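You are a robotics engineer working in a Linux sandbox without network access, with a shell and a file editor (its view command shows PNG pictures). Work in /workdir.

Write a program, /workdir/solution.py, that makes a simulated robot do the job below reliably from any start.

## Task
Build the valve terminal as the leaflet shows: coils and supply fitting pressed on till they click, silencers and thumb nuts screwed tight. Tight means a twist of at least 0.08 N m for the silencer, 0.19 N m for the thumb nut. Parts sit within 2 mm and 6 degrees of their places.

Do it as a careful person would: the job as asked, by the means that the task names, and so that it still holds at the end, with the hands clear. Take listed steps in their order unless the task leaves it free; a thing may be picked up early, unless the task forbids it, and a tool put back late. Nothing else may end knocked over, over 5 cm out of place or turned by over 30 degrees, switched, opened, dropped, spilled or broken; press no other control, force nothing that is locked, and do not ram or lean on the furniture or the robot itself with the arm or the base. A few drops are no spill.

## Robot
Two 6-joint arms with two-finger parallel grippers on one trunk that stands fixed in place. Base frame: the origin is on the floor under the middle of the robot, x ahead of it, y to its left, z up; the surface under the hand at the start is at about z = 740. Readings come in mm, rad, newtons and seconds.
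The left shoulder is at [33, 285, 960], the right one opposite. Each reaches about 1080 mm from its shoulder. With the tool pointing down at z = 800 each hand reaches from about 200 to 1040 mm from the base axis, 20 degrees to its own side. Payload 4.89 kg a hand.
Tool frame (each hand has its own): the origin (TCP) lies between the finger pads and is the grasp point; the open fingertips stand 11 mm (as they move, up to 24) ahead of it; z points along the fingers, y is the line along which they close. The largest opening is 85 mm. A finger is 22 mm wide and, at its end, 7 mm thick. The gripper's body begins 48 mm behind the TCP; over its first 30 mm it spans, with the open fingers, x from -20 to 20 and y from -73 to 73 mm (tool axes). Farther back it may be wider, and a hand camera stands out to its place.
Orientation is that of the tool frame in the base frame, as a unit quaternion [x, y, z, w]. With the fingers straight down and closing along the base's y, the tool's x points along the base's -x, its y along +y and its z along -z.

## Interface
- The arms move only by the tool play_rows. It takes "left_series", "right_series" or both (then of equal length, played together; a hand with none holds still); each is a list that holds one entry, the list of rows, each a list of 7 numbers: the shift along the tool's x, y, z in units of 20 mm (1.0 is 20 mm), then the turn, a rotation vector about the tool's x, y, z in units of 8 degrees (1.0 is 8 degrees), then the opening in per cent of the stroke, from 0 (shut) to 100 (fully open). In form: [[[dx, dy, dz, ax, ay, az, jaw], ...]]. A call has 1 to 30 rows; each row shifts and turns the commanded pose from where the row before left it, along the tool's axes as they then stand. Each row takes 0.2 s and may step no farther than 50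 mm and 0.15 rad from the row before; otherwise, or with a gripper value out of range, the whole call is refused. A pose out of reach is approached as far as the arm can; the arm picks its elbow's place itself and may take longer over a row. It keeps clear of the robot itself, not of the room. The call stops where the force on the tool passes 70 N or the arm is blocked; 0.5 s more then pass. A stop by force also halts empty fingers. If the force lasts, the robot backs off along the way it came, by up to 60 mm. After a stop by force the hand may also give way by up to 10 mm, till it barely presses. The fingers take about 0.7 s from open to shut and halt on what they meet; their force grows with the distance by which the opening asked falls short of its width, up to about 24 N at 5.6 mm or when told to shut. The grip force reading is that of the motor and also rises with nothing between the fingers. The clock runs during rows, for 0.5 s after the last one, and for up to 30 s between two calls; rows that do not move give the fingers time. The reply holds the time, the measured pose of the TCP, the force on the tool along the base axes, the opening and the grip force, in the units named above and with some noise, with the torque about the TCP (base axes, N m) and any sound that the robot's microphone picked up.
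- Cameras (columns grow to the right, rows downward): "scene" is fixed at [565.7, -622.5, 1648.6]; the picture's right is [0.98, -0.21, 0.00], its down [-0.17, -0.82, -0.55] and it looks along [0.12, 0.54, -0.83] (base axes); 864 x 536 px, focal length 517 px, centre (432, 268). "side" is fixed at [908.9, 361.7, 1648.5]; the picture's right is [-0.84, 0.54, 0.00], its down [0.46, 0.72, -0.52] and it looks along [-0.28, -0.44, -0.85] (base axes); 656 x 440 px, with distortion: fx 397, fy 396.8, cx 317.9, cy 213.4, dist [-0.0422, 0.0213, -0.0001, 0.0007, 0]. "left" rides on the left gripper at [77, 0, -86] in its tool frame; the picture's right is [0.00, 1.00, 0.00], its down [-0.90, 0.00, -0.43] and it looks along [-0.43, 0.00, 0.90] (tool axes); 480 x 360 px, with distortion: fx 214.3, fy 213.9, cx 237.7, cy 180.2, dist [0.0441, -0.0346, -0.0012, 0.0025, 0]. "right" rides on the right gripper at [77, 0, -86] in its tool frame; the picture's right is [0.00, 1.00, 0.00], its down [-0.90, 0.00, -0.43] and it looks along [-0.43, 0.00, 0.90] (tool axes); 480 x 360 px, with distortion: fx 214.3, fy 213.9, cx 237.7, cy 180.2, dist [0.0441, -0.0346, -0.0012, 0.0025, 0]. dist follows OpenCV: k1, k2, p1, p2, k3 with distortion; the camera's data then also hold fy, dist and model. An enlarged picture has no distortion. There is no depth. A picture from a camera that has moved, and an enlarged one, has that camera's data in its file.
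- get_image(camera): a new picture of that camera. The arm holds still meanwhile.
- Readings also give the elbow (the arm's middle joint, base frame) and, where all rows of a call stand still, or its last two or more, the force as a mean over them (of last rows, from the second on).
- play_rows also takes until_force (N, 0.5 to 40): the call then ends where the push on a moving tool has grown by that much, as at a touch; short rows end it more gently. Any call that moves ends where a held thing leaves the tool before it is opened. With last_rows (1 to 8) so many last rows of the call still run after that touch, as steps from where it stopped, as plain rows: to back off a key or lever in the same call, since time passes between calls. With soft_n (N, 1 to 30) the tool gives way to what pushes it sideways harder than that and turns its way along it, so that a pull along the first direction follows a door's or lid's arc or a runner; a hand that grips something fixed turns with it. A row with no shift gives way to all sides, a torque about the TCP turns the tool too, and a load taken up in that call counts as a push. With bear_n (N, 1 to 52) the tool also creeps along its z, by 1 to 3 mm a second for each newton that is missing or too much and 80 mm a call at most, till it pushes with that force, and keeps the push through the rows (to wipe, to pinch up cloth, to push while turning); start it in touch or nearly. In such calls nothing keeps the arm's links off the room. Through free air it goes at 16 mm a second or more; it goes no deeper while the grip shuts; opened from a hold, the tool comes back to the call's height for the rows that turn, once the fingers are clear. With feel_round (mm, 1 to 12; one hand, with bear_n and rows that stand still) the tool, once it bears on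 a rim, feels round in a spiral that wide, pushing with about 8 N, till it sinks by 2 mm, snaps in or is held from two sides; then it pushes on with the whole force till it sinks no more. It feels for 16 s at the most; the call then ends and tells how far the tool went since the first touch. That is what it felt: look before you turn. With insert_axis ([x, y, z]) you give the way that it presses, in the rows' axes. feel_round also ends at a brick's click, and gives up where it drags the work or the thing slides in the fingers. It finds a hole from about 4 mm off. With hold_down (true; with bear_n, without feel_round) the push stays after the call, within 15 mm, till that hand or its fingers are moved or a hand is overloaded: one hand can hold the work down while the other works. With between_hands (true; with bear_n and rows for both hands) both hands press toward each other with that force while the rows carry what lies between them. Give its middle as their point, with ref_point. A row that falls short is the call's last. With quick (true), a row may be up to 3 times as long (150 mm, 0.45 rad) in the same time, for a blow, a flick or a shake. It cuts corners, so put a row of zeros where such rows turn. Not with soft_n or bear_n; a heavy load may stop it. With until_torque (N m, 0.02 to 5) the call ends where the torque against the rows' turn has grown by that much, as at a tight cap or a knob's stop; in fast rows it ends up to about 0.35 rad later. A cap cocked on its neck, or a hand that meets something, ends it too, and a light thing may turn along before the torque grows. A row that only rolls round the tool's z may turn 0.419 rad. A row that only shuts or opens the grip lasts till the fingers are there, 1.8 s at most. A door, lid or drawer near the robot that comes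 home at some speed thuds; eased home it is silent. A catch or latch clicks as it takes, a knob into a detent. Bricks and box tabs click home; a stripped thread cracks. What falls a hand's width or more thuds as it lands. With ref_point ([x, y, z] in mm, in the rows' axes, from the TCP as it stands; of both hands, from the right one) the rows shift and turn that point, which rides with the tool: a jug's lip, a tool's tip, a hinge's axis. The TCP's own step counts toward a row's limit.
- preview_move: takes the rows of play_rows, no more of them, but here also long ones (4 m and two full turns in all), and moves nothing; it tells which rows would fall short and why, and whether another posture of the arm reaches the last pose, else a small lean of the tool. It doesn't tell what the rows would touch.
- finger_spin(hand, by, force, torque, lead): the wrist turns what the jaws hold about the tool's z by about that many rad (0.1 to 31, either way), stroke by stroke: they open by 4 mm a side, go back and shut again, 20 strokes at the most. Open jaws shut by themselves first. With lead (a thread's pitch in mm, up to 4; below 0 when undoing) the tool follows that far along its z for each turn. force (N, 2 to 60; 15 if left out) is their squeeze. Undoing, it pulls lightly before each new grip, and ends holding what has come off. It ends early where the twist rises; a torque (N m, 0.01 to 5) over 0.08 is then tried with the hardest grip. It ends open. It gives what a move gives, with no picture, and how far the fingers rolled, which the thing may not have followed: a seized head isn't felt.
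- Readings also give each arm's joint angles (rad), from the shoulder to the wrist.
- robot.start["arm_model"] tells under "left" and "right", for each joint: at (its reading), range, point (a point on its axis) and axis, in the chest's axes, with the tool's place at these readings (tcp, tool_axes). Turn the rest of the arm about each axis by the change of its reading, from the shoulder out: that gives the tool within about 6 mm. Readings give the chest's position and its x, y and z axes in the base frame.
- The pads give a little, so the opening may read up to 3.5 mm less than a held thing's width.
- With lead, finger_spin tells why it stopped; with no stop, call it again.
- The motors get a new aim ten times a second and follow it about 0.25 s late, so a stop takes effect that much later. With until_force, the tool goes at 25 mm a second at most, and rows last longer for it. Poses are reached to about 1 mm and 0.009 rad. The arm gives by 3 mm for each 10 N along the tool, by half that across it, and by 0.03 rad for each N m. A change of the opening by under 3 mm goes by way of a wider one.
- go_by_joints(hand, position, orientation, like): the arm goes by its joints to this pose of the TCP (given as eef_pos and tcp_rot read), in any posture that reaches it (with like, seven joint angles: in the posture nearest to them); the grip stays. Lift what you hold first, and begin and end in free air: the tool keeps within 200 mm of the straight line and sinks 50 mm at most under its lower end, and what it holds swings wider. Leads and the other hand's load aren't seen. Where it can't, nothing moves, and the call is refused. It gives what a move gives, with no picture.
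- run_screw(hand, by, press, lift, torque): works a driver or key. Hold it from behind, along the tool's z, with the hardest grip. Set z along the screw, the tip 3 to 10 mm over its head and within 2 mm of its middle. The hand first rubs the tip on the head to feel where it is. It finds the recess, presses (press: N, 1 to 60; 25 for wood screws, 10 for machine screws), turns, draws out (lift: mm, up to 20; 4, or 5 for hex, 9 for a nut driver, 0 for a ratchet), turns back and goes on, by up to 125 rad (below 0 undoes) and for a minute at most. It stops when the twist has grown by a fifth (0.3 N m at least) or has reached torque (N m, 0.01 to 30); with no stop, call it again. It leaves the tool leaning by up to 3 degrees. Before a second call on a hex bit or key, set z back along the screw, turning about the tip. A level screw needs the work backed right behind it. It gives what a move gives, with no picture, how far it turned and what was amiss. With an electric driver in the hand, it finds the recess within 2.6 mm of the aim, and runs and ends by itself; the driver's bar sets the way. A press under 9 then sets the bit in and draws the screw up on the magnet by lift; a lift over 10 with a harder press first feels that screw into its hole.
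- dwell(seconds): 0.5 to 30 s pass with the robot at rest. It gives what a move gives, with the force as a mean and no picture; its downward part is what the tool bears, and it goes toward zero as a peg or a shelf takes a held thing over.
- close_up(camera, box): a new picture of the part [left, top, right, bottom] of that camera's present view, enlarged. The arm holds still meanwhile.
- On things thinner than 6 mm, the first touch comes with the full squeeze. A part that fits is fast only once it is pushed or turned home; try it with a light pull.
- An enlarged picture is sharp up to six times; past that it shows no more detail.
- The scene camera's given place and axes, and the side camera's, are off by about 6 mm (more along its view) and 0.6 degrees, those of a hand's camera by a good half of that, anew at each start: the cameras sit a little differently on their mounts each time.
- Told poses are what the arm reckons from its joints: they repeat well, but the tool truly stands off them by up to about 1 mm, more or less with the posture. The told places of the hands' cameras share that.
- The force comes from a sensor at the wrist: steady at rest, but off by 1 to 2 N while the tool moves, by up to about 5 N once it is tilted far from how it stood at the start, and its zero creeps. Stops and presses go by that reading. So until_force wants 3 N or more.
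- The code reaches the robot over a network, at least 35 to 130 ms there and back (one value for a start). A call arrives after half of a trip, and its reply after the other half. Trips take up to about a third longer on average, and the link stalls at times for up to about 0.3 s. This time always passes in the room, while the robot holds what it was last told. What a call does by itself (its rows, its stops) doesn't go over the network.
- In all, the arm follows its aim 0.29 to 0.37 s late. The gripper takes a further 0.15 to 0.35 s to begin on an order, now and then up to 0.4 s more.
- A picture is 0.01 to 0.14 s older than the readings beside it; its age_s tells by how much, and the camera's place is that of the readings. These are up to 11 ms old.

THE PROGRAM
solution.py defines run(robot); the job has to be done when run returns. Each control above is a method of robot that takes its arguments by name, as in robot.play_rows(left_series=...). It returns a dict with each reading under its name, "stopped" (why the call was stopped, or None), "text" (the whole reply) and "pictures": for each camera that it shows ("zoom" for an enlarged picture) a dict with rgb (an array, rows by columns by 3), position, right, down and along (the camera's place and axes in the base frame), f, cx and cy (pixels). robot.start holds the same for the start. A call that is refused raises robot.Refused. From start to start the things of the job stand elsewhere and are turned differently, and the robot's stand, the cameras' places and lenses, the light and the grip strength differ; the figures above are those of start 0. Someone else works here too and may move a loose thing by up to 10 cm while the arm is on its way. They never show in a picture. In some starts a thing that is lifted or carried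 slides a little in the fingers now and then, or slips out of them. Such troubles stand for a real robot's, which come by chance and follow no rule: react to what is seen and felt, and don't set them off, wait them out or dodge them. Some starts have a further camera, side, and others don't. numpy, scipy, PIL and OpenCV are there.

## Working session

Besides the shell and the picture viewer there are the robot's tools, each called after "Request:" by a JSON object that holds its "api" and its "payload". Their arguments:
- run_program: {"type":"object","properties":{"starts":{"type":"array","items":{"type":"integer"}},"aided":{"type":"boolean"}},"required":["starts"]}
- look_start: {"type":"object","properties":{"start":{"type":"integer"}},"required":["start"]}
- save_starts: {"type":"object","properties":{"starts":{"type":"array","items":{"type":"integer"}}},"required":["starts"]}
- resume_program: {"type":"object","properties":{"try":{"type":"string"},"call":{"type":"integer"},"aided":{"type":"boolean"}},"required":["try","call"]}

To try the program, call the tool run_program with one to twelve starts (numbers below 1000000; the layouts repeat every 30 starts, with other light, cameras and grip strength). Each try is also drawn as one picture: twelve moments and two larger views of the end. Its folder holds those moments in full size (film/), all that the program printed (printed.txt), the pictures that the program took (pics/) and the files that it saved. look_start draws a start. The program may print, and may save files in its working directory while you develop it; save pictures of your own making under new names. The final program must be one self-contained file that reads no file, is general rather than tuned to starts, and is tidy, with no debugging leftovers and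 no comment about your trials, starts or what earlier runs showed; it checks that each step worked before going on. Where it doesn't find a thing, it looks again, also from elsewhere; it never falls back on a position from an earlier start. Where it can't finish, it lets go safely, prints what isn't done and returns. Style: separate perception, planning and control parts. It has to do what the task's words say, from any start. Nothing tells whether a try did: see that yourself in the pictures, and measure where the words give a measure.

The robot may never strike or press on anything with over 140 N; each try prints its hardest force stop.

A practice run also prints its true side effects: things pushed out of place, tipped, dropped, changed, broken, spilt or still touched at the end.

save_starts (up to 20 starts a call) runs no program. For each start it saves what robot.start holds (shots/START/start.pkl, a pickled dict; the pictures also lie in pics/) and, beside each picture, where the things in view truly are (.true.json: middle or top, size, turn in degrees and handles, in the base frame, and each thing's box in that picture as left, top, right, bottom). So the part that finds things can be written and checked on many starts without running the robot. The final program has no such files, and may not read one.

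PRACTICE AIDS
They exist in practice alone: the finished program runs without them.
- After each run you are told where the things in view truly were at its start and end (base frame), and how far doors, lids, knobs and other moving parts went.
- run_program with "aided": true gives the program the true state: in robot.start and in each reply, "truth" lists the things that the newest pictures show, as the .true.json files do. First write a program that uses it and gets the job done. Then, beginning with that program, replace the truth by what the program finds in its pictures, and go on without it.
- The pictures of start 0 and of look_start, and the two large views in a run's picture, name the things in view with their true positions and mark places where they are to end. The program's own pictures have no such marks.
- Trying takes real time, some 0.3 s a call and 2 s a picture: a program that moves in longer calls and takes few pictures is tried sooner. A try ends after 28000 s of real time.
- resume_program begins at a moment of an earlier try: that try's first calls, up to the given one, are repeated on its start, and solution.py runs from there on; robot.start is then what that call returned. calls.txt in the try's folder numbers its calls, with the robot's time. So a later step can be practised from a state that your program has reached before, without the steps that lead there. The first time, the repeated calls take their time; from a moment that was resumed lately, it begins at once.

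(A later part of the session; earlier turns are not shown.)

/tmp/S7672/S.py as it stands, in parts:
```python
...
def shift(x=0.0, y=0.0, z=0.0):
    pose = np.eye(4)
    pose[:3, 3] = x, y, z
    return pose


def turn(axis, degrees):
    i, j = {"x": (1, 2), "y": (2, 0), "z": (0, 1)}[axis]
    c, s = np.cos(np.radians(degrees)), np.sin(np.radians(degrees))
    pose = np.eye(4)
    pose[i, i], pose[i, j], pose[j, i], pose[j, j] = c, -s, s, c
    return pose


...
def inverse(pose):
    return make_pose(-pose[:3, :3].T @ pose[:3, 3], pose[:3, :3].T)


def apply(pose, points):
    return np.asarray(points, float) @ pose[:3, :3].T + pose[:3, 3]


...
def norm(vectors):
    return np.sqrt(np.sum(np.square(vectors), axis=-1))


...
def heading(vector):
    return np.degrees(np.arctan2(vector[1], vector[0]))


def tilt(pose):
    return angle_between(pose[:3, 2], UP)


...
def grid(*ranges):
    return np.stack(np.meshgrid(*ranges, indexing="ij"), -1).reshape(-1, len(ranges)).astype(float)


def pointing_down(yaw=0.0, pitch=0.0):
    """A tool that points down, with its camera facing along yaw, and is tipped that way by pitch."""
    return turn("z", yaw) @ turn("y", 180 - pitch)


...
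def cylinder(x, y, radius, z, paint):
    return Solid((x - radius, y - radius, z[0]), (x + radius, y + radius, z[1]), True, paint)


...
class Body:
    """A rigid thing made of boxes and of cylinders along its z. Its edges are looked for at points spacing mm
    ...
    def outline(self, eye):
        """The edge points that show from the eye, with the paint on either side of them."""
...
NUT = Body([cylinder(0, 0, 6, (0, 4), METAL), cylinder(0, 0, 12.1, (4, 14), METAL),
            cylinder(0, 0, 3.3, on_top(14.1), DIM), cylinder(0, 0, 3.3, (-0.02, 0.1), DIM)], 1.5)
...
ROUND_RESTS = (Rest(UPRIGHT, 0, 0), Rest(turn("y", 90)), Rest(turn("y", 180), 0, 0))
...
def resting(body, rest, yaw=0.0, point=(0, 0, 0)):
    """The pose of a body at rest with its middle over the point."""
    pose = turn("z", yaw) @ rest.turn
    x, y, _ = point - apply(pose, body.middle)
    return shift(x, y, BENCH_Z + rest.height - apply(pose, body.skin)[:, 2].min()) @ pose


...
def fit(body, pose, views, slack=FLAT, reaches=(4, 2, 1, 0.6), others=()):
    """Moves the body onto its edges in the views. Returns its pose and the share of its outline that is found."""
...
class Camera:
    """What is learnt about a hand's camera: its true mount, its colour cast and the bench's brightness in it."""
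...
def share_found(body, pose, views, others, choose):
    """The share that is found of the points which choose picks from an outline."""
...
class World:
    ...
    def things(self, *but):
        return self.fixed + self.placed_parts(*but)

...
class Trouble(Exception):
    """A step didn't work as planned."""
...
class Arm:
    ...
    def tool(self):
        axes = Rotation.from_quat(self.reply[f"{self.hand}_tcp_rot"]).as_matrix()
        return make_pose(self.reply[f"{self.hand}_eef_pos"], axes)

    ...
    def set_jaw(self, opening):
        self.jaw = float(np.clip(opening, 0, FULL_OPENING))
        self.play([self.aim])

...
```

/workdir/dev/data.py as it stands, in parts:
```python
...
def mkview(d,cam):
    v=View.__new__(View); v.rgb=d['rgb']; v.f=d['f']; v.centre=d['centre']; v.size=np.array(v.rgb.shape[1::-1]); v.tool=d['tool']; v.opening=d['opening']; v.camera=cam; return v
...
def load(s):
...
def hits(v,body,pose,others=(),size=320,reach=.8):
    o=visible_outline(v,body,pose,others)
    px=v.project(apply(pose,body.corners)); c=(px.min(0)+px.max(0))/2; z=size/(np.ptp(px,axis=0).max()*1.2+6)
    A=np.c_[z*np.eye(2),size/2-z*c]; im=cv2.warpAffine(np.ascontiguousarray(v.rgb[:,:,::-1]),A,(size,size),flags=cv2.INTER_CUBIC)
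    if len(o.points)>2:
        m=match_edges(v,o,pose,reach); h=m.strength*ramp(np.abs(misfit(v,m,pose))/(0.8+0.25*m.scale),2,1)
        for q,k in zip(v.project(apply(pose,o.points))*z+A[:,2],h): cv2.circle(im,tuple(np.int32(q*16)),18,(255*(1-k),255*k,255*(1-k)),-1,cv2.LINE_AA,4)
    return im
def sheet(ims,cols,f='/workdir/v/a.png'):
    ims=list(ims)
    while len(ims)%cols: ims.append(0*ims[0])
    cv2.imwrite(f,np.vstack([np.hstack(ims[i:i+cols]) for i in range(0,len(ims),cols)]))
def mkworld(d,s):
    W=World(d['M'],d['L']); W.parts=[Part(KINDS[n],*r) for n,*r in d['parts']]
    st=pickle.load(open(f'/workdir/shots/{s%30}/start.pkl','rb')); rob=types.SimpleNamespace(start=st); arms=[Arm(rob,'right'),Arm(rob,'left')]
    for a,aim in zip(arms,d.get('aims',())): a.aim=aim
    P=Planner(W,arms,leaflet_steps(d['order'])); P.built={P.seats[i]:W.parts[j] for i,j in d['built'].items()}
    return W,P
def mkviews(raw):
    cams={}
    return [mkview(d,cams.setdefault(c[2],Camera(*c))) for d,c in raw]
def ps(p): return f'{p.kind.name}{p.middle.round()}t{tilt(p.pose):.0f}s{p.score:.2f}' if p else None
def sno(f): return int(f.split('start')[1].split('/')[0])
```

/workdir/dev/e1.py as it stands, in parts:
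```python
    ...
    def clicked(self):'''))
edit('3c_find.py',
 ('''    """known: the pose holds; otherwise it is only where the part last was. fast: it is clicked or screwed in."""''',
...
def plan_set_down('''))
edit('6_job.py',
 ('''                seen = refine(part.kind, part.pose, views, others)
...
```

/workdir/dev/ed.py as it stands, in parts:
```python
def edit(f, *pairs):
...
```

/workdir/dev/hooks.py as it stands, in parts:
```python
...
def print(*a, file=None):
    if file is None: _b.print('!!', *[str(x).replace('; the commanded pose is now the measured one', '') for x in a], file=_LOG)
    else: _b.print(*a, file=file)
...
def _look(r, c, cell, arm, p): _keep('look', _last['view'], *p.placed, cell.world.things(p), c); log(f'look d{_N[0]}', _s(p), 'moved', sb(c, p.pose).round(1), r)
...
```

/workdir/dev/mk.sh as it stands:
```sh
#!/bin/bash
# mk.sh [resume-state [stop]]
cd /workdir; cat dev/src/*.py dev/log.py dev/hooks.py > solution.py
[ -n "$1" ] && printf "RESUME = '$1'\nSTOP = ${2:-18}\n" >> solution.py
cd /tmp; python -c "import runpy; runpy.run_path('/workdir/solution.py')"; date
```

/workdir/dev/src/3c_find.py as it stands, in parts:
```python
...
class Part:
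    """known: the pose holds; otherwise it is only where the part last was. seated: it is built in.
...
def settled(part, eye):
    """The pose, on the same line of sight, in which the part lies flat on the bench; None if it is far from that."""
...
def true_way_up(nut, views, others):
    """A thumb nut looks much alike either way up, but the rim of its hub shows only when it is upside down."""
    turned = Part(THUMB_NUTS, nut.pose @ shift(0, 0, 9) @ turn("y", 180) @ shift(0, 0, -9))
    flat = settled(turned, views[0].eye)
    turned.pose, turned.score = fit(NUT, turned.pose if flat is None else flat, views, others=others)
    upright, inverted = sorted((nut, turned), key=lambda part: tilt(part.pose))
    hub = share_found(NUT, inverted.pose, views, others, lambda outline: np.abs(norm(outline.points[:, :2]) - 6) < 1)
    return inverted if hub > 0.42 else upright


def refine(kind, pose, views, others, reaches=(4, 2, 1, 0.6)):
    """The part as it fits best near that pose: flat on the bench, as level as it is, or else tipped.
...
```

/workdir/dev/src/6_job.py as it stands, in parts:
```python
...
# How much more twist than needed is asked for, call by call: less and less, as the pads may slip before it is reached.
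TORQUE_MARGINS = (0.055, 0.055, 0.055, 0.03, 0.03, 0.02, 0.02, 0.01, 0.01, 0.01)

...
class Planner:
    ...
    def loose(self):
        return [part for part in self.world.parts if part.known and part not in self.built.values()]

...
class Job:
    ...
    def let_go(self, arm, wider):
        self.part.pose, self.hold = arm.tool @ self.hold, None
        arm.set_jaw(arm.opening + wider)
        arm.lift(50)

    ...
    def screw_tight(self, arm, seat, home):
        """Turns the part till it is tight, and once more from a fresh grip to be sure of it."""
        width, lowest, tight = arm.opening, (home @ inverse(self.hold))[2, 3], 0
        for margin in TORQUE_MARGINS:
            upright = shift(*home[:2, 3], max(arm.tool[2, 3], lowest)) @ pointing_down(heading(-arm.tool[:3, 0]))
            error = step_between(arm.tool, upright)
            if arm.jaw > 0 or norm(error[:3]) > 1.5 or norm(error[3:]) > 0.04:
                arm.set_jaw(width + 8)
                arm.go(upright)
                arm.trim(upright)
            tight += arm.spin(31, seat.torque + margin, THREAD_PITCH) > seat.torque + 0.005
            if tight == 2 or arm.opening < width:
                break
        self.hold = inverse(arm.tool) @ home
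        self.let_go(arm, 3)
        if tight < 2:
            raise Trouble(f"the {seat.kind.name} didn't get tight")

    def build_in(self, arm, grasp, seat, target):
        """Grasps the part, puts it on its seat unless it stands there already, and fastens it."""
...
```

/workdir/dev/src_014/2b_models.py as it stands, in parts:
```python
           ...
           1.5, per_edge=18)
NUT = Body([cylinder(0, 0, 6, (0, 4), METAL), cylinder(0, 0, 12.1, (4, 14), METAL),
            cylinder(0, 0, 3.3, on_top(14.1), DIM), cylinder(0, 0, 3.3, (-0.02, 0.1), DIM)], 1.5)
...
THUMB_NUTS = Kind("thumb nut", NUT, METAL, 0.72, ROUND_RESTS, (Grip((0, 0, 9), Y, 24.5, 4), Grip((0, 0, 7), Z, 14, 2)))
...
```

```bash
cd /workdir; grep -E -v '^   #' runs/017_start23/log.txt | cut -c1-200 | head -70; grep -E 'bear_n|finger_spin' runs/017_start23/log.txt | cut -c1-260
```

```text
review d1 [883.  -7.] 2 1s thumb nut[884.  -6. 747.]t180s0.79
look d2 thumb nut[881.  -7. 748.]t12s0.71 moved [  -4.5   -0.5  -12.8   75.6 -150.6   -7.6] True
pick thumb nut right relay to [910.  -7. 741.] tilt 12 w 0 0 lean 12 cost 0 rough
review d3 [911.  -7.] 2 0s
== call 16 built 17 sim 1725s real 34s cpu 10s
look d4 thumb nut[910.  -8. 747.]t0s0.67 moved [  0.4  -1.   -1.2   6.8 -11.1  57.9] True
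look d5 thumb nut[909.  -3. 747.]t0s0.73 moved [-0.7  4.5 -0.   0.  -0.  -1.3] True
pick thumb nut right relay to [912. -91. 740.] tilt 0 w 24.5 38.5 lean 10 cost 10 
hold d6 [ 1.5  0.5  0.  -0.   0.   1.2] True 0.37
== call 33 built 17 sim 1768s real 70s cpu 24s
look d7 thumb nut[913. -91. 747.]t0s0.60 moved [ 2.1  0.8 -0.1  0.2 -0.1 -2.4] True
pick thumb nut right final w 24.5 38.5 lean 0 cost 5 
hold d8 [-1.6 -0.2  3.2  0.6 -1.1 -0.1] True 0.7
base d9 [ 0.4  0.2 -0.1  0.1 -0.1  0.1] 0.66
in thumb nut True [-0.4  0.2 -1.4] calls 3
!! Trouble: the thumb nut didn't get tight
review d10 [819.  -4.] 2 0s
== call 76 built 17 sim 2219s real 369s cpu 27s
look d11 thumb nut[820.  -5. 811.]t0s0.49 moved [ 0.3 -0.3  0.  -0.   0.   4.3] True
pick thumb nut right final w 24.5 38.5 lean 0 cost 1 
!! Trouble: the thumb nut didn't get tight
review d12 [820.  -5.] 2 0s
== call 101 built 17 sim 2506s real 554s cpu 29s
look d13 thumb nut[821.  -5. 809.]t9s0.61 moved [  2.4   1.4 -17.8 -38.7 174.8  13.8] True
look d14 thumb nut[821.  -6. 809.]t9s0.59 moved [-0.  -0.3  0.   0.   0.  10.6] True
pick thumb nut left final w 24.5 38.5 lean 9 cost 5 
!! Trouble: the thumb nut didn't get tight
review d15 [820.  -5.] 2 1s
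== call 133 built 17 sim 2877s real 783s cpu 38s
look d16 thumb nut[819.  -4. 810.]t1s0.71 moved [   0.6    2.7  -17.6  -29.5 -172.9  -15.6] True
look d17 thumb nut[820.  -6. 810.]t1s0.51 moved [ 0.8 -2.6 -0.  -0.  -0.  20.2] True
pick thumb nut left final w 24.5 38.5 lean 1 cost 2 
!! Trouble: the thumb nut didn't get tight
review d18 [819.  -3.] 2 1s thumb nut[819.  -6. 815.]t175s0.75
== call 188 built 17 sim 3619s real 1268s cpu 49s
look d19 thumb nut[820.  -6. 811.]t5s0.69 moved [  0.7   0.4 -17.9 144.1  98.7   2.3] True
look d20 thumb nut[818.  -5. 811.]t5s0.74 moved [-1.6  0.3  0.   0.  -0.  -5.1] True
pick thumb nut left final w 24.5 38.5 lean 5 cost 3 
!! Trouble: the thumb nut didn't get tight
review d21 [820.  -6.] 2 1s
== call 235 built 17 sim 4254s real 1714s cpu 57s
look d22 thumb nut[820.  -6. 811.]t0s0.79 moved [0. 0. 0. 0. 0. 0.] False
!! Trouble: the thumb nut isn't where it was
review d23 [820.  -6.] 2 1s
stray thumb nut[821.  -6. 811.]t5s0.79 0s
== call 241 built 17 sim 4267s real 1724s cpu 60s
look d24 thumb nut[819.  -7. 811.]t4s0.67 moved [ -1.2  -1.5   0.   -0.    0.  -20.6] True
pick thumb nut left final w 24.5 38.5 lean 4 cost 4 
!! Trouble: the thumb nut didn't get tight
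review d25 [818.  -6.] 2 1s
== call 272 built 17 sim 4595s real 1956s cpu 63s
look d26 thumb nut[817.  -5. 810.]t4s0.69 moved [  -1.5    1.9  -17.9  -37.  -174.7  -13.5] True
look d27 thumb nut[818.  -5. 810.]t4s0.75 moved [  1.3   0.1   0.   -0.   -0.  -14. ] True
pick thumb nut left final w 24.5 38.5 lean 4 cost 3 
!! Trouble: the thumb nut didn't get tight
review d28 [820.  -5.] 2 1s
== call 303 built 17 sim 4965s real 2219s cpu 71s
look d29 thumb nut[819.  -7. 811.]t0s0.55 moved [ -1.1  -1.3  -0.    0.   -0.  -13.4] True
pick thumb nut left final w 24.5 38.5 lean 0 cost 2 
!! Trouble: the thumb nut didn't get tight
review d30 [821.  -5.] 2 0s
== call 330 built 17 sim 5272s real 2426s cpu 74s
look d31 thumb nut[820.  -5. 811.]t0s0.49 moved [ 0.3 -0.  -0.   0.  -0.   2. ] True
pick thumb nut left final w 24.5 38.5 lean 0 cost 2 
!! Trouble: the thumb nut didn't get tight
review d32 [819.  -6.] 2 1s
== call 378 built 17 sim 5960s real 2882s cpu 77s
look d33 thumb nut[820.  -6. 810.]t5s0.68 moved [   0.3   -0.6  -17.7  -13.8 -178.9    0.6] True
look d34 thumb nut[817.  -5. 812.]t1s0.78 moved [ -2.1   1.8   2.6   4.7  -2.2 -16. ] True
pick thumb nut left final w 24.5 38.5 lean 1 cost 1 
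   #11 1717s r 15 {'bear_n': 10, 'until_force': 25} [910.8 -15.7 776.5] F [-4.   0.5  9.3] Tz 0.04 w 0.0 
   #53 1859s r finger_spin {'by': 31, 'force': 20, 'torque': 0.245, 'lead': 1.0} [819.6  -5.2 836.3] F [-0.3  1.2  1.4] Tz 0.01 w 37.6 fingers rolled: 15.184 / strokes: 6
   #57 1935s r finger_spin {'by': 31, 'force': 20, 'torque': 0.245, 'lead': 1.0} [820.2  -5.1 836.1] F [-0.9  1.2  1.5] Tz 0.01 w 36.0 fingers rolled: 15.708 / strokes: 6
   #61 2002s r finger_spin {'by': 31, 'force': 20, 'torque': 0.245, 'lead': 1.0} [820.3  -4.9 835.3] F [-0.7  0.9  1.2] Tz 0.0 w 37.6 fingers rolled: 15.708 / strokes: 6
   #64 2068s r finger_spin {'by': 31, 'force': 20, 'torque': 0.22, 'lead': 1.0} [820.   -4.2 836.1] F [-1.   1.9  0.6] Tz 0.0 w 37.6 fingers rolled: 15.708 / strokes: 6
   #67 2139s r finger_spin {'by': 31, 'force': 20, 'torque': 0.22, 'lead': 1.0} [819.4  -4.7 835.6] F [-0.6  1.2  0.9] Tz 0.01 w 36.4 fingers rolled: 15.708 / strokes: 6
   #70 2206s r finger_spin {'by': 31, 'force': 20, 'torque': 0.21, 'lead': 1.0} [819.3  -4.4 839.2] F [-0.6  0.9  0.8] Tz 0.0 w 13.6 fingers rolled: 12.566 / strokes: 5 / stopped: the grip shut on nothing
   #84 2297s r finger_spin {'by': 31, 'force': 20, 'torque': 0.245, 'lead': 1.0} [818.7  -5.6 833.6] F [0.  0.7 0.9] Tz 0.01 w 36.4 fingers rolled: 18.675 / strokes: 7
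   #89 2365s r finger_spin {'by': 31, 'force': 20, 'torque': 0.245, 'lead': 1.0} [819.2  -5.2 835.7] F [-0.1  0.6  1.7] Tz 0.01 w 37.6 fingers rolled: 15.708 / strokes: 6
   #92 2430s r finger_spin {'by': 31, 'force': 20, 'torque': 0.245, 'lead': 1.0} [819.5  -4.9 837.1] F [-0.4  0.9  0.9] Tz 0.02 w 37.6 fingers rolled: 15.708 / strokes: 6
   #95 2494s r finger_spin {'by': 31, 'force': 20, 'torque': 0.22, 'lead': 1.0} [820.4  -4.9 840.3] F [-0.7  0.6  1.6] Tz 0.02 w 21.6 fingers rolled: 15.708 / strokes: 6
   #113 2601s l finger_spin {'by': 31, 'force': 20, 'torque': 0.245, 'lead': 1.0} [820.4  -4.8 834.8] F [ 2.4 -0.8  0.8] Tz 0.01 w 37.6 fingers rolled: 17.453 / strokes: 7
   #116 2667s l finger_spin {'by': 31, 'force': 20, 'torque': 0.245, 'lead': 1.0} [819.7  -5.  835.3] F [ 2.4 -0.1  1. ] Tz 0.0 w 37.6 fingers rolled: 15.708 / strokes: 6
   #121 2734s l finger_spin {'by': 31, 'force': 20, 'torque': 0.245, 'lead': 1.0} [820.4  -5.  835.8] F [ 2.7 -0.8  0.5] Tz 0.01 w 37.6 fingers rolled: 15.708 / strokes: 6
   #124 2800s l finger_spin {'by': 31, 'force': 20, 'torque': 0.22, 'lead': 1.0} [819.5  -6.  837.1] F [ 3.2 -0.8  1.2] Tz 0.02 w 37.2 fingers rolled: 15.708 / strokes: 6
   #127 2864s l finger_spin {'by': 31, 'force': 20, 'torque': 0.22, 'lead': 1.0} [820.   -5.3 840.7] F [ 2.6 -0.6  0.6] Tz 0.01 w 21.6 fingers rolled: 15.708 / strokes: 6
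   #142 2967s l finger_spin {'by': 31, 'force': 20, 'torque': 0.245, 'lead': 1.0} [819.5  -4.6 834.9] F [ 2.1 -1.1  1.2] Tz 0.01 w 37.6 fingers rolled: 17.453 / strokes: 7
   #145 3032s l finger_spin {'by': 31, 'force': 20, 'torque': 0.245, 'lead': 1.0} [819.9  -5.3 836.4] F [ 2.3 -0.5  0.8] Tz 0.01 w 37.6 fingers rolled: 15.708 / strokes: 6
   #148 3098s l finger_spin {'by': 31, 'force': 20, 'torque': 0.245, 'lead': 1.0} [820.   -6.2 836.1] F [2.6 0.1 1.4] Tz 0.0 w 37.6 fingers rolled: 15.708 / strokes: 6
   #151 3164s l finger_spin {'by': 31, 'force': 20, 'torque': 0.22, 'lead': 1.0} [820.2  -5.5 836.4] F [2.3 0.  1. ] Tz 0.0 w 37.6 fingers rolled: 15.708 / strokes: 6
   #157 3244s l finger_spin {'by': 31, 'force': 20, 'torque': 0.22, 'lead': 1.0} [819.6  -5.9 837.1] F [ 2.3 -0.3  0.7] Tz 0.0 w 36.0 fingers rolled: 15.708 / strokes: 6
   #161 3317s l finger_spin {'by': 31, 'force': 20, 'torque': 0.21, 'lead': 1.0} [820.4  -5.4 836.5] F [ 2.1 -0.7  1.2] Tz 0.0 w 36.4 fingers rolled: 15.708 / strokes: 6
   #167 3390s l finger_spin {'by': 31, 'force': 20, 'torque': 0.21, 'lead': 1.0} [819.9  -6.  836.1] F [ 2.4 -0.4  1.7] Tz 0.01 w 36.4 fingers rolled: 15.708 / strokes: 6
   #173 3459s l finger_spin {'by': 31, 'force': 20, 'torque': 0.2, 'lead': 1.0} [820.6  -5.9 837.1] F [ 2.1 -0.9  1.5] Tz 0.01 w 37.6 fingers rolled: 15.708 / strokes: 6
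   #176 3529s l finger_spin {'by': 31, 'force': 20, 'torque': 0.2, 'lead': 1.0} [820.6  -5.7 836.9] F [ 2.  -0.6  1.5] Tz 0.0 w 36.4 fingers rolled: 15.708 / strokes: 6
   #182 3605s l finger_spin {'by': 31, 'force': 20, 'torque': 0.2, 'lead': 1.0} [819.3  -3.2 839.8] F [ 1.6 -0.3  1.6] Tz 0.0 w 29.2 fingers rolled: 14.661 / strokes: 4
   #198 3708s l finger_spin {'by': 31, 'force': 20, 'torque': 0.245, 'lead': 1.0} [820.2  -5.9 832.7] F [ 1.2 -0.4  1.7] Tz 0.01 w 37.6 fingers rolled: 18.5 / strokes: 7
   #202 3775s l finger_spin {'by': 31, 'force': 20, 'torque': 0.245, 'lead': 1.0} [820.7  -5.8 833.7] F [ 1.2 -0.8  1.4] Tz 0.02 w 37.6 fingers rolled: 15.708 / strokes: 6
   #205 3840s l finger_spin {'by': 31, 'force': 20, 'torque': 0.245, 'lead': 1.0} [820.1  -5.7 833.7] F [ 2.  -1.4  1.3] Tz 0.02 w 37.6 fingers rolled: 15.708 / strokes: 6
   #208 3906s l finger_spin {'by': 31, 'force': 20, 'torque': 0.22, 'lead': 1.0} [819.9  -5.9 833.7] F [ 2.3 -1.4  1.2] Tz 0.02 w 37.6 fingers rolled: 15.708 / strokes: 6
   #212 3973s l finger_spin {'by': 31, 'force': 20, 'torque': 0.22, 'lead': 1.0} [819.1  -5.3 834.4] F [ 2.1 -0.8  1.4] Tz 0.01 w 37.6 fingers rolled: 15.708 / strokes: 6
   #215 4038s l finger_spin {'by': 31, 'force': 20, 'torque': 0.21, 'lead': 1.0} [819.5  -5.4 834.9] F [ 2.1 -0.5  1.5] Tz 0.0 w 37.6 fingers rolled: 15.708 / strokes: 6
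   #220 4106s l finger_spin {'by': 31, 'force': 20, 'torque': 0.21, 'lead': 1.0} [819.9  -6.  836.6] F [ 2.3 -0.8  1.3] Tz 0.02 w 37.6 fingers rolled: 15.708 / strokes: 6
   #223 4172s l finger_spin {'by': 31, 'force': 20, 'torque': 0.2, 'lead': 1.0} [820.   -5.8 837.8] F [ 2.  -1.   0.9] Tz 0.02 w 36.8 fingers rolled: 15.533 / strokes: 6
   #229 4240s l finger_spin {'by': 31, 'force': 20, 'torque': 0.2, 'lead': 1.0} [819.4  -6.2 840.3] F [ 2.5 -1.   1.2] Tz 0.02 w 21.6 fingers rolled: 15.708 / strokes: 6
   #250 4348s l finger_spin {'by': 31, 'force': 20, 'torque': 0.245, 'lead': 1.0} [820.4  -5.  834.2] F [ 2.  -0.8  0.8] Tz 0.02 w 37.6 fingers rolled: 19.373 / strokes: 7
   #253 4413s l finger_spin {'by': 31, 'force': 20, 'torque': 0.245, 'lead': 1.0} [819.6  -5.3 835.1] F [ 2.3 -0.7  0.4] Tz 0.02 w 37.6 fingers rolled: 15.708 / strokes: 6
   #256 4480s l finger_spin {'by': 31, 'force': 20, 'torque': 0.245, 'lead': 1.0} [820.7  -5.2 836. ] F [ 2.8 -0.3  0.2] Tz 0.02 w 37.6 fingers rolled: 15.708 / strokes: 6
   #260 4548s l finger_spin {'by': 31, 'force': 20, 'torque': 0.22, 'lead': 1.0} [820.6  -6.  836.7] F [ 2.5 -0.5  0.3] Tz 0.03 w 37.2 fingers rolled: 15.708 / strokes: 6
   #266 4583s l finger_spin {'by': 31, 'force': 20, 'torque': 0.22, 'lead': 1.0} [819.3  -5.1 840. ] F [ 4.  -1.4  0.1] Tz 0.01 w 13.6 fingers rolled: 3.142 / strokes: 2 / stopped: the grip shut on nothing
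   #282 4684s l finger_spin {'by': 31, 'force': 20, 'torque': 0.245, 'lead': 1.0} [819.   -5.2 834.8] F [2.4 0.  0.3] Tz -0.01 w 37.6 fingers rolled: 18.326 / strokes: 7
   #285 4749s l finger_spin {'by': 31, 'force': 20, 'torque': 0.245, 'lead': 1.0} [820.7  -5.7 835.7] F [ 2.6 -0.5 -0.1] Tz 0.02 w 37.6 fingers rolled: 15.708 / strokes: 6
   #291 4818s l finger_spin {'by': 31, 'force': 20, 'torque': 0.245, 'lead': 1.0} [820.5  -5.4 835.6] F [ 2.7 -0.3  0.1] Tz 0.01 w 37.6 fingers rolled: 15.708 / strokes: 6
   #294 4883s l finger_spin {'by': 31, 'force': 20, 'torque': 0.22, 'lead': 1.0} [819.4  -5.3 837.8] F [ 2.6 -0.1  0.1] Tz 0.01 w 37.2 fingers rolled: 15.708 / strokes: 6
   #297 4952s l finger_spin {'by': 31, 'force': 20, 'torque': 0.22, 'lead': 1.0} [820.2  -5.8 840. ] F [ 2.8 -0.4 -0.2] Tz 0.02 w 21.6 fingers rolled: 15.708 / strokes: 6
   #309 5041s l finger_spin {'by': 31, 'force': 20, 'torque': 0.245, 'lead': 1.0} [820.7  -6.  832.6] F [ 3.2  0.  -0.2] Tz 0.02 w 37.6 fingers rolled: 19.373 / strokes: 7
   #312 5106s l finger_spin {'by': 31, 'force': 20, 'torque': 0.245, 'lead': 1.0} [820.2  -4.9 834.8] F [3.2 0.2 0.4] Tz 0.03 w 37.6 fingers rolled: 15.708 / strokes: 6
   #315 5171s l finger_spin {'by': 31, 'force': 20, 'torque': 0.245, 'lead': 1.0} [821.   -5.  836.4] F [ 2.7  0.4 -0.4] Tz 0.02 w 37.6 fingers rolled: 15.708 / strokes: 6
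   #319 5238s l finger_spin {'by': 31, 'force': 20, 'torque': 0.22, 'lead': 1.0} [820.1  -5.3 837.2] F [ 3.3  0.  -0.1] Tz 0.0 w 37.6 fingers rolled: 15.708 / strokes: 6
   #324 5259s l finger_spin {'by': 31, 'force': 20, 'torque': 0.22, 'lead': 1.0} [820.8  -7.  839.8] F [ 3.8 -2.5  3.7] Tz 0.03 w 19.2 stops so far: 1, the hardest at 70 N / stopped: the force on the tool passed its limit at 70 N (the readings are from after t
   #338 5350s l finger_spin {'by': 31, 'force': 20, 'torque': 0.245, 'lead': 1.0} [819.4  -5.3 834.1] F [ 2.8  0.7 -0.4] Tz 0.02 w 37.6 stops so far: 1, the hardest at 70 N / fingers rolled: 19.548 / strokes: 7
   #342 5417s l finger_spin {'by': 31, 'force': 20, 'torque': 0.245, 'lead': 1.0} [820.2  -5.2 833.9] F [ 3.   0.  -0.4] Tz 0.01 w 37.6 stops so far: 1, the hardest at 70 N / fingers rolled: 15.708 / strokes: 6
   #345 5483s l finger_spin {'by': 31, 'force': 20, 'torque': 0.245, 'lead': 1.0} [820.4  -5.3 832.8] F [ 3.2  0.1 -0.3] Tz 0.02 w 37.6 stops so far: 1, the hardest at 70 N / fingers rolled: 15.708 / strokes: 6
   #348 5548s l finger_spin {'by': 31, 'force': 20, 'torque': 0.22, 'lead': 1.0} [819.3  -5.4 832.8] F [ 3.  -0.1 -0.1] Tz 0.02 w 37.6 stops so far: 1, the hardest at 70 N / fingers rolled: 15.708 / strokes: 6
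   #351 5613s l finger_spin {'by': 31, 'force': 20, 'torque': 0.22, 'lead': 1.0} [820.7  -4.8 833.7] F [3.1 0.4 0.3] Tz 0.01 w 37.6 stops so far: 1, the hardest at 70 N / fingers rolled: 15.708 / strokes: 6
   #357 5682s l finger_spin {'by': 31, 'force': 20, 'torque': 0.21, 'lead': 1.0} [820.1  -5.1 833.3] F [3.7 1.2 0.1] Tz 0.02 w 37.6 stops so far: 1, the hardest at 70 N / fingers rolled: 15.708 / strokes: 6
   #360 5747s l finger_spin {'by': 31, 'force': 20, 'torque': 0.21, 'lead': 1.0} [820.5  -5.5 832.3] F [3.  1.2 0.4] Tz 0.0 w 37.6 stops so far: 1, the hardest at 70 N / fingers rolled: 15.708 / strokes: 6
   #364 5814s l finger_spin {'by': 31, 'force': 20, 'torque': 0.2, 'lead': 1.0} [819.6  -5.5 834. ] F [3.  0.8 0.3] Tz 0.0 w 37.6 stops so far: 1, the hardest at 70 N / fingers rolled: 15.708 / strokes: 6
   #368 5881s l finger_spin {'by': 31, 'force': 20, 'torque': 0.2, 'lead': 1.0} [819.9  -5.6 835. ] F [2.3 0.7 0.5] Tz 0.0 w 37.6 stops so far: 1, the hardest at 70 N / fingers rolled: 15.708 / strokes: 6
   #372 5947s l finger_spin {'by': 31, 'force': 20, 'torque': 0.2, 'lead': 1.0} [819.2  -5.8 834.8] F [3.  0.6 0.3] Tz 0.01 w 37.6 stops so far: 1, the hardest at 70 N / fingers rolled: 15.708 / strokes: 6
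   #386 6048s l finger_spin {'by': 31, 'force': 20, 'torque': 0.245, 'lead': 1.0} [818.3  -4.9 836.9] F [2.5 1.3 0.3] Tz 0.0 w 37.6 stops so far: 1, the hardest at 70 N / fingers rolled: 18.5 / strokes: 7
   #389 6119s l finger_spin {'by': 31, 'force': 20, 'torque': 0.245, 'lead': 1.0} [819.8  -6.1 837.7] F [3.  0.6 0.1] Tz 0.01 w 36.8 stops so far: 1, the hardest at 70 N / fingers rolled: 15.708 / strokes: 6
   #395 6188s l finger_spin {'by': 31, 'force': 20, 'torque': 0.245, 'lead': 1.0} [820.4  -5.1 841.5] F [3.1 0.7 0.1] Tz 0.0 w 21.6 stops so far: 1, the hardest at 70 N / fingers rolled: 15.708 / strokes: 6
```

```bash
cd /workdir/dev; export OMP_NUM_THREADS=1 OPENBLAS_NUM_THREADS=1; cat > g11.py <<'E'
from data import *
ims=[]
for n in (2,4,5,7):
    f=f'/workdir/runs/017_start23/d{n:03d}_look.pkl'
    d,cam,name,pose,prior,st=pickle.load(open(f,'rb'))
    v=mkview(d,Camera(*cam)); W,P=mkworld(st,sno(f)); me=min(W.parts,key=lambda p:norm(p.pose[:3,3]-pose[:3,3]))
    q=resting(NUT,ROUND_RESTS[2],0,me.middle)
    q,s=max((fit(NUT,shift(*d,0)@q,[v],(30,30,1.5,.001,.001,1),(4,2,1,.6),W.things(me)) for d in grid((-2,0,2),(-2,0,2))),key=lambda r:r[1])
    print(n,ps(me),s,apply(q,NUT.middle),share_found(NUT,q,[v],W.things(me),lambda o:np.abs(norm(o.points[:,:2])-6)<1))
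    ims+=[hits(v,NUT,pose),hits(v,NUT,q)]
sheet(ims,4)
E
timeout 300 python -u g11.py
```

```text
2 thumb nut[881.  -7. 748.]t12s0.71 0.733660471293305 [884.25  -6.32 746.48] 0.13558184231566023
4 thumb nut[910.  -8. 747.]t0s0.67 0.8123040518855886 [911.76  -5.02 747.02] 0.1487878936025525
5 thumb nut[909.  -3. 747.]t0s0.73 0.8002036294421034 [911.57  -4.03 747.23] 0.11917869573862253
7 thumb nut[913. -91. 747.]t0s0.60 0.6040634703996669 [915.01 -90.71 746.65] 0.1595183493782461
```

View /workdir/v/a.png

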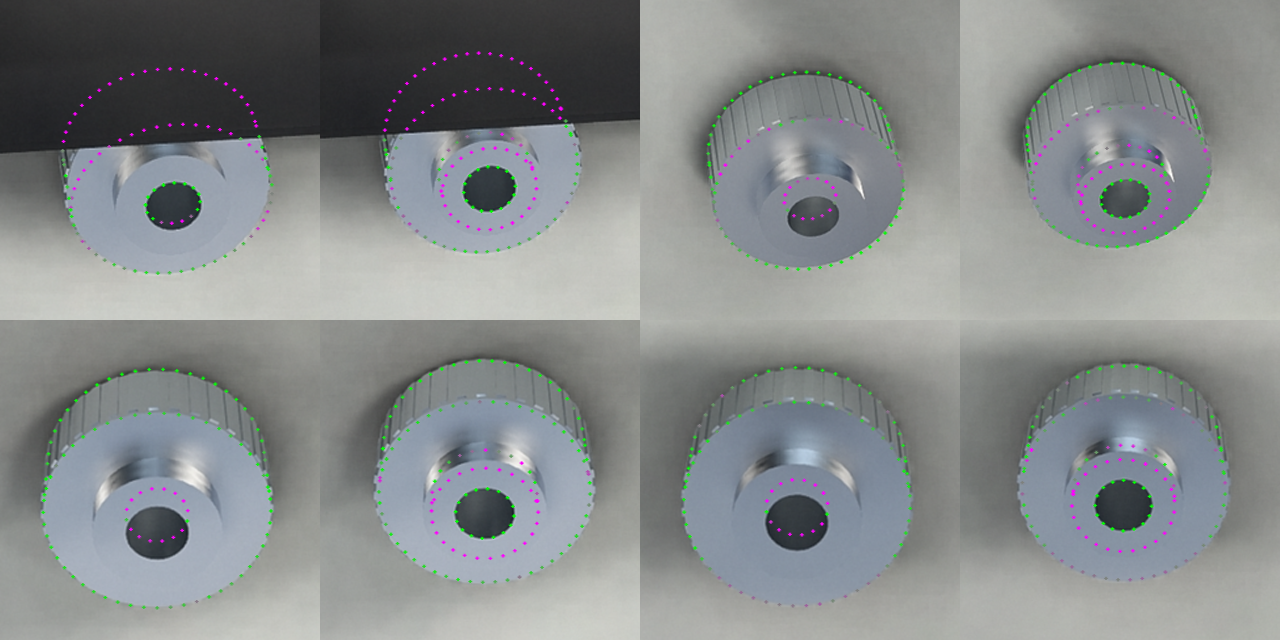

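```bash
cd /workdir/dev; export OMP_NUM_THREADS=1 OPENBLAS_NUM_THREADS=1; python - <<'E'
from ed import edit
edit('2b_models.py',("NUT = Body([cylinder(0, 0, 6, (0, 4)","NUT = Body([cylinder(0, 0, 6.5, (0, 4)"))
edit('3c_find.py',("np.abs(norm(outline.points[:, :2]) - 6) < 1)\n    return inverted if hub > 0.42 else upright","np.abs(norm(outline.points[:, :2]) - 6) < 1)\n    return inverted if inverted.score + hub > upright.score + 0.25 else upright"))
edit('6_job.py',
("TORQUE_MARGINS = (0.055, 0.055, 0.055, 0.03, 0.03, 0.02, 0.02, 0.01, 0.01, 0.01)","TORQUE_MARGINS = (0.055, 0.055, 0.055, 0.03, 0.03, 0.015, 0.01, 0.01)"),
('''        """Turns the part till it is tight, and once more from a fresh grip to be sure of it."""
        width, lowest, tight = arm.opening, (home @ inverse(self.hold))[2, 3], 0
''','''        """Turns the part till it is tight, and once more from a fresh grip to be sure of it.
        A part that only spins is left in the grip, to be taken off again."""
        width, tight = arm.opening, 0
        heights = sorted(((home @ inverse(self.hold))[2, 3], arm.tool[2, 3]))
'''),
('''            upright = shift(*home[:2, 3], max(arm.tool[2, 3], lowest)) @ pointing_down(heading(-arm.tool[:3, 0]))''',
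'''            upright = shift(*home[:2, 3], np.clip(arm.tool[2, 3], *heights)) @ pointing_down(heading(-arm.tool[:3, 0]))'''),
('''            if tight == 2 or arm.opening < width:
                break
        self.hold = inverse(arm.tool) @ home
        self.let_go(arm, 3)
        if tight < 2:
            raise Trouble(f"the {seat.kind.name} didn't get tight")
''','''            if tight == 2 or arm.opening < width:
                break
        self.hold = inverse(arm.tool) @ home
        if not tight:
            arm.set_jaw(0)
            raise Trouble(f"the {seat.kind.name} didn't get tight")
        self.let_go(arm, 3)
'''))
E
cat > g11.py <<'E'
from data import *
def twu(nut, views, others):
    turned = Part(THUMB_NUTS, nut.pose @ shift(0, 0, 9) @ turn("y", 180) @ shift(0, 0, -9))
    flat = settled(turned, views[0].eye)
    turned.pose, turned.score = fit(NUT, turned.pose if flat is None else flat, views, others=others)
    upright, inverted = sorted((nut, turned), key=lambda part: tilt(part.pose))
    hub = share_found(NUT, inverted.pose, views, others, lambda outline: np.abs(norm(outline.points[:, :2]) - 6) < 1)
    print(f'[u{upright.score:.2f} i{inverted.score:.2f} h{hub:.2f} = {inverted.score+hub-upright.score:.2f}]',end=' ')
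    return inverted if inverted.score + hub > upright.score + 0.25 else upright
S.true_way_up=twu
for f in sorted(glob.glob('/workdir/runs/017*/d*_look.pkl'))[:12]+sorted(glob.glob('/workdir/runs/014*/d*_look.pkl')):
    d,cam,name,pose,prior,st=pickle.load(open(f,'rb'))
    if name[0]=='thumb nut':
        v=mkview(d,Camera(*cam)); W,P=mkworld(st,sno(f)); me=min(W.parts,key=lambda p:norm(p.pose[:3,3]-pose[:3,3]))
        r=refine(THUMB_NUTS,prior,[v],W.things(me),(6,4,2,1,.6)); print(f[14:-9],ps(r))
for f in ['014_start23/d115','014_start23/d116','017_start23/d003','017_start23/d010']:
    raw,_,st=pickle.load(open(f'/workdir/runs/{f}_views.pkl','rb')); W,P=mkworld(st,23); p=[p for p in P.loose() if p.kind is THUMB_NUTS][0]
    print(f,ps(refine(THUMB_NUTS,p.pose,mkviews(raw),W.things(p))))
E
timeout 300 python -u g11.py
```

```text
[u0.55 i0.76 h0.35 = 0.55] 017_start23/d002 thumb nut[884.  -6. 747.]t180s0.76
[u0.67 i0.77 h0.32 = 0.42] 017_start23/d004 thumb nut[912.  -5. 747.]t180s0.77
[u0.73 i0.78 h0.50 = 0.56] 017_start23/d005 thumb nut[912.  -4. 747.]t180s0.78
[u0.60 i0.68 h0.38 = 0.46] 017_start23/d007 thumb nut[915. -91. 747.]t180s0.68
[u0.49 i0.79 h0.53 = 0.82] 017_start23/d011 thumb nut[818.  -6. 815.]t180s0.79
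[u0.73 i0.80 h0.54 = 0.61] 017_start23/d013 thumb nut[821.  -3. 815.]t178s0.80
[u0.59 i0.55 h0.18 = 0.15] 017_start23/d014 thumb nut[821.  -6. 809.]t9s0.59
[u0.68 i0.61 h0.45 = 0.39] 017_start23/d016 thumb nut[820.  -6. 812.]t173s0.61
[u0.51 i0.82 h0.48 = 0.79] 017_start23/d017 thumb nut[820.  -4. 814.]t179s0.82
[u0.67 i0.67 h0.30 = 0.30] 017_start23/d019 thumb nut[820.  -5. 815.]t175s0.67
[u0.74 i0.86 h0.55 = 0.67] 017_start23/d020 thumb nut[818.  -5. 815.]t175s0.86
017_start23/d022 thumb nut[819.  -7. 811.]t0s0.07
[u0.75 i0.43 h0.06 = -0.26] 014_start1/d091 thumb nut[ 831. -122.  747.]t0s0.75
[u0.79 i0.44 h0.05 = -0.30] 014_start1/d096 thumb nut[ 825. -209.  747.]t0s0.79
[u0.90 i0.52 h0.04 = -0.34] 014_start10/d121 thumb nut[578. -75. 747.]t0s0.90
[u0.78 i0.51 h0.06 = -0.21] 014_start10/d126 thumb nut[ 635. -260.  747.]t0s0.78
[u0.78 i0.43 h0.08 = -0.27] 014_start14/d038 thumb nut[914. -53. 747.]t0s0.78
[u0.89 i0.37 h0.09 = -0.44] 014_start14/d090 thumb nut[ 924. -118.  747.]t0s0.89
[u0.80 i0.43 h0.02 = -0.35] 014_start14/d091 thumb nut[ 924. -118.  747.]t0s0.80
[u0.82 i0.52 h0.02 = -0.28] 014_start14/d093 thumb nut[ 928. -123.  747.]t0s0.82
[u0.76 i0.40 h0.06 = -0.30] 014_start14/d095 thumb nut[720. -10. 747.]t0s0.76
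[u0.74 i0.52 h0.03 = -0.18] 014_start14/d100 thumb nut[ 858. -254.  747.]t0s0.74
[u0.71 i0.56 h0.10 = -0.05] 014_start19/d083 thumb nut[ 875. -167.  747.]t0s0.71
[u0.70 i0.53 h0.06 = -0.10] 014_start19/d085 thumb nut[722.  37. 747.]t0s0.70
[u0.72 i0.51 h0.09 = -0.12] 014_start19/d090 thumb nut[ 759. -237.  747.]t0s0.72
[u0.65 i0.40 h0.03 = -0.22] 014_start2/d086 thumb nut[ 675. -125.  747.]t0s0.65
[u0.80 i0.30 h0.03 = -0.48] 014_start2/d091 thumb nut[808.  34. 747.]t0s0.42
[u0.72 i0.41 h0.02 = -0.28] 014_start23/d107 thumb nut[ 825. -216.  747.]t0s0.72
[u0.78 i0.41 h0.03 = -0.34] 014_start23/d109 thumb nut[ 792. -128.  747.]t0s0.78
[u0.71 i0.38 h0.01 = -0.32] 014_start23/d114 thumb nut[ 914. -127.  747.]t0s0.71
[u0.81 i0.49 h0.07 = -0.24] 014_start26/d088 thumb nut[746.  69. 747.]t0s0.81
[u0.85 i0.32 h0.03 = -0.50] 014_start26/d093 thumb nut[ 742. -218.  747.]t0s0.85
[u0.86 i0.32 h0.04 = -0.50] 014_start7/d043 thumb nut[ 691. -150.  750.]t3s0.86
[u0.87 i0.61 h0.04 = -0.21] 014_start7/d092 thumb nut[ 741. -234.  747.]t0s0.87
[u0.71 i0.30 h0.12 = -0.29] 014_start7/d097 thumb nut[ 574. -322.  747.]t0s0.71
[u0.87 i0.90 h0.68 = 0.72] 014_start23/d115 thumb nut[883.  -7. 747.]t180s0.90
[u0.81 i0.43 h0.63 = 0.26] 014_start23/d116 thumb nut[884.  -7. 747.]t180s0.43
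[u0.66 i0.64 h0.67 = 0.64] 017_start23/d003 thumb nut[912.  -4. 747.]t180s0.64
[u0.79 i0.75 h0.45 = 0.41] 017_start23/d010 thumb nut[820.  -4. 813.]t170s0.75
```

```bash
cd /workdir; sed -i 's/upright.score + 0.25 else upright/upright.score + 0.13 else upright/' dev/src/3c_find.py; dev/mk.sh 014_start23/state759.pkl; echo "LIMIT = 500" >> solution.py
```

```text
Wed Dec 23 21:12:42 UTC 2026
```

Request:
{"api": "resume_program", "payload": {"try": "014_start23", "call": 759, "aided": true}}

```text
start 23: the program ran to its end; ended at 2101 s after 106 calls; force stops 0; side effects: none; picture: runs/018_start23/film.png
truly, at the start (base frame, mm): seal plate middle [832.0, 460.0, 742.0], turned -101.0 degrees; blue valve middle [640.0, 405.0, 760.0], turned -4.0 degrees; seal plate middle [793.0, 378.0, 742.0], turned -128.0 degrees; red valve middle [924.0, 256.0, 760.0], turned 152.0 degrees; seal plate middle [707.0, 237.0, 742.0], turned -97.0 degrees; gold valve middle [625.0, 225.0, 760.0], turned 161.0 degrees; seal plate middle [690.0, 302.0, 753.0], turned -88.0 degrees; blue valve middle [939.0, 56.0, 760.0], turned 7.0 degrees; clamp bar middle [748.0, 18.0, 743.0], turned -85.0 degrees; solenoid coil middle [1061.0, -159.0, 754.0], turned 151.0 degrees; solenoid coil middle [888.0, -26.0, 754.0], turned 76.0 degrees; solenoid coil middle [650.0, -142.0, 754.0], turned -15.0 degrees; solenoid coil middle [777.0, -181.0, 754.0], turned 22.0 degrees; silencer middle [852.0, -284.0, 761.0], turned 157.0 degrees; thumb nut middle [914.0, -127.0, 747.0], turned 27.0 degrees; silencer middle [726.0, -162.0, 761.0], turned 30.0 degrees
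truly, at the end (base frame, mm): seal plate middle [822.0, 38.0, 766.0], turned 90.0 degrees; blue valve middle [836.0, 152.0, 789.0], turned -89.0 degrees; seal plate middle [822.0, 152.0, 766.0], turned 90.0 degrees; red valve middle [836.0, 114.0, 789.0], turned -90.0 degrees; seal plate middle [822.0, 76.0, 766.0], turned -90.0 degrees; gold valve middle [836.0, 76.0, 789.0], turned -89.0 degrees; blue valve middle [836.0, 37.0, 789.0], turned -90.0 degrees; clamp bar middle [820.0, 94.0, 802.0], turned 90.0 degrees; solenoid coil middle [868.0, 37.0, 797.0], turned -90.0 degrees; solenoid coil middle [868.0, 114.0, 797.0], turned -90.0 degrees; solenoid coil middle [868.0, 152.0, 797.0], turned -89.0 degrees; solenoid coil middle [868.0, 77.0, 797.0], turned -89.0 degrees; silencer middle [850.0, -42.0, 785.0], turned 131.0 degrees; thumb nut middle [820.0, -5.0, 812.0], turned 146.0 degrees; silencer middle [850.0, 232.0, 785.0], turned 42.0 degrees; thumb nut middle [820.0, 195.0, 812.0], turned 148.0 degrees
```

```bash
cd /workdir; grep -E -v '^   #' runs/018_start23/log.txt | cut -c1-170 | head -50; grep -E 'bear_n|finger_spin' runs/018_start23/log.txt | cut -c60-260 | head
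```

```text
review d1 [883.  -7.] 2 1s thumb nut[885.  -6. 745.]t175s0.81
!! Trouble: no hand can get at the thumb nut
== call 4 built 17 sim 1690s real 14s cpu 8s
review d2 [885.  -6.] 2 1s thumb nut[884.  -6. 747.]t180s0.81
look d3 thumb nut[882.  -7. 748.]t13s0.73 moved [  -4.    -0.3  -13.2  -86.1 -145.7   10.1] True
pick thumb nut right relay to [910.  -7. 741.] tilt 13 w 0 0 lean 12 cost 0 rough
review d4 [912.  -7.] 2 0s
== call 19 built 17 sim 1739s real 50s cpu 19s
look d5 thumb nut[913.  -6. 747.]t180s0.84 moved [  2.6   0.7  13.2 -12.2 167.1   0.6] True
look d6 thumb nut[913.  -6. 747.]t180s0.90 moved [ 0.4  0.5  0.   0.  -0.  42.6] True
look d7 thumb nut[913.  -7. 747.]t0s0.78 moved [   0.    -1.   -14.   126.6 -128.    -0. ] True
look d8 thumb nut[912.  -5. 747.]t180s0.72 moved [ -0.6   1.2  14.  -78.8 161.8   0. ] True
pick thumb nut right relay to [912. -91. 754.] tilt 180 w 24.5 38.5 lean 10 cost 10 
hold d9 [-0.   0.1 -0.  -0.  -1.5 -0. ] True 0.68
== call 42 built 17 sim 1802s real 107s cpu 38s
look d10 thumb nut[912. -92. 747.]t180s0.78 moved [ -0.1  -0.4  -0.5  -0.2  -0.1 -33.9] True
pick thumb nut right relay to [ 783. -133.  752.] tilt 90 w 24.5 38.5 lean 30 cost 31 
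hold d11 [-0.3 -0.1  0.  -0.2 -0.6  0.3] True 0.78
== call 56 built 17 sim 1841s real 143s cpu 47s
look d12 thumb nut[ 778. -126.  752.]t90s0.82 moved [-0.9  0.5 -1.2  0.   0.2 -1.3] True
pick thumb nut right relay to [ 779. -127.  740.] tilt 0 w 24.5 38.5 lean 30 cost 31 
hold d13 [ 0.1 -0.1  0.2  0.1  0.1  0.6] True 0.77
== call 70 built 17 sim 1873s real 166s cpu 50s
look d14 thumb nut[ 779. -126.  747.]t0s0.74 moved [-0.4  0.1 -0.4 -0.2 -0.4 30.5] True
pick thumb nut right final w 24.5 38.5 lean 0 cost 0 
hold d15 [ 1.  -0.   0.1  0.3 -0.9 -2.5] True 0.81
base d16 [ 0.5  0.4 -0.1  0.1 -0.1  0.1] 0.66
in thumb nut True [-1.  -0.5  8.6] calls 8
base d17 [ 0.5 -0.1 -0.2  0.1 -0.1  0.2] 0.69
confirm d18 thumb nut [  0.5   0.5  -0.    0.   -0.  -32.3] 0.72
== call 105 built 18 sim 2096s real 319s cpu 54s
!! The valve terminal is built.
-15.6 776.8] F [-4.7  0.9 10.3] Tz 0.0 w 0.0 
: 0.245, 'lead': 1.0} [818.3  -5.9 838.6] F [-0.6  1.   1.1] Tz 0.01 w 36.4 fingers rolled: 18.151 / strokes: 7
: 0.245, 'lead': 1.0} [819.7  -4.7 836.1] F [-1.3  1.3  0.7] Tz 0.01 w 37.6 fingers rolled: 15.708 / strokes: 6
: 0.245, 'lead': 1.0} [819.2  -4.7 835.6] F [-0.8  0.9  1.1] Tz 0.01 w 36.8 fingers rolled: 3.997 / strokes: 4 / stopped: the twist at the wrist rose to the torque asked for
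': 0.22, 'lead': 1.0} [819.4  -4.6 835.3] F [-0.6  1.3  0.8] Tz 0.02 w 37.6 fingers rolled: 0.017 / strokes: 2 / stopped: the twist at the wrist rose to the torque asked for
```

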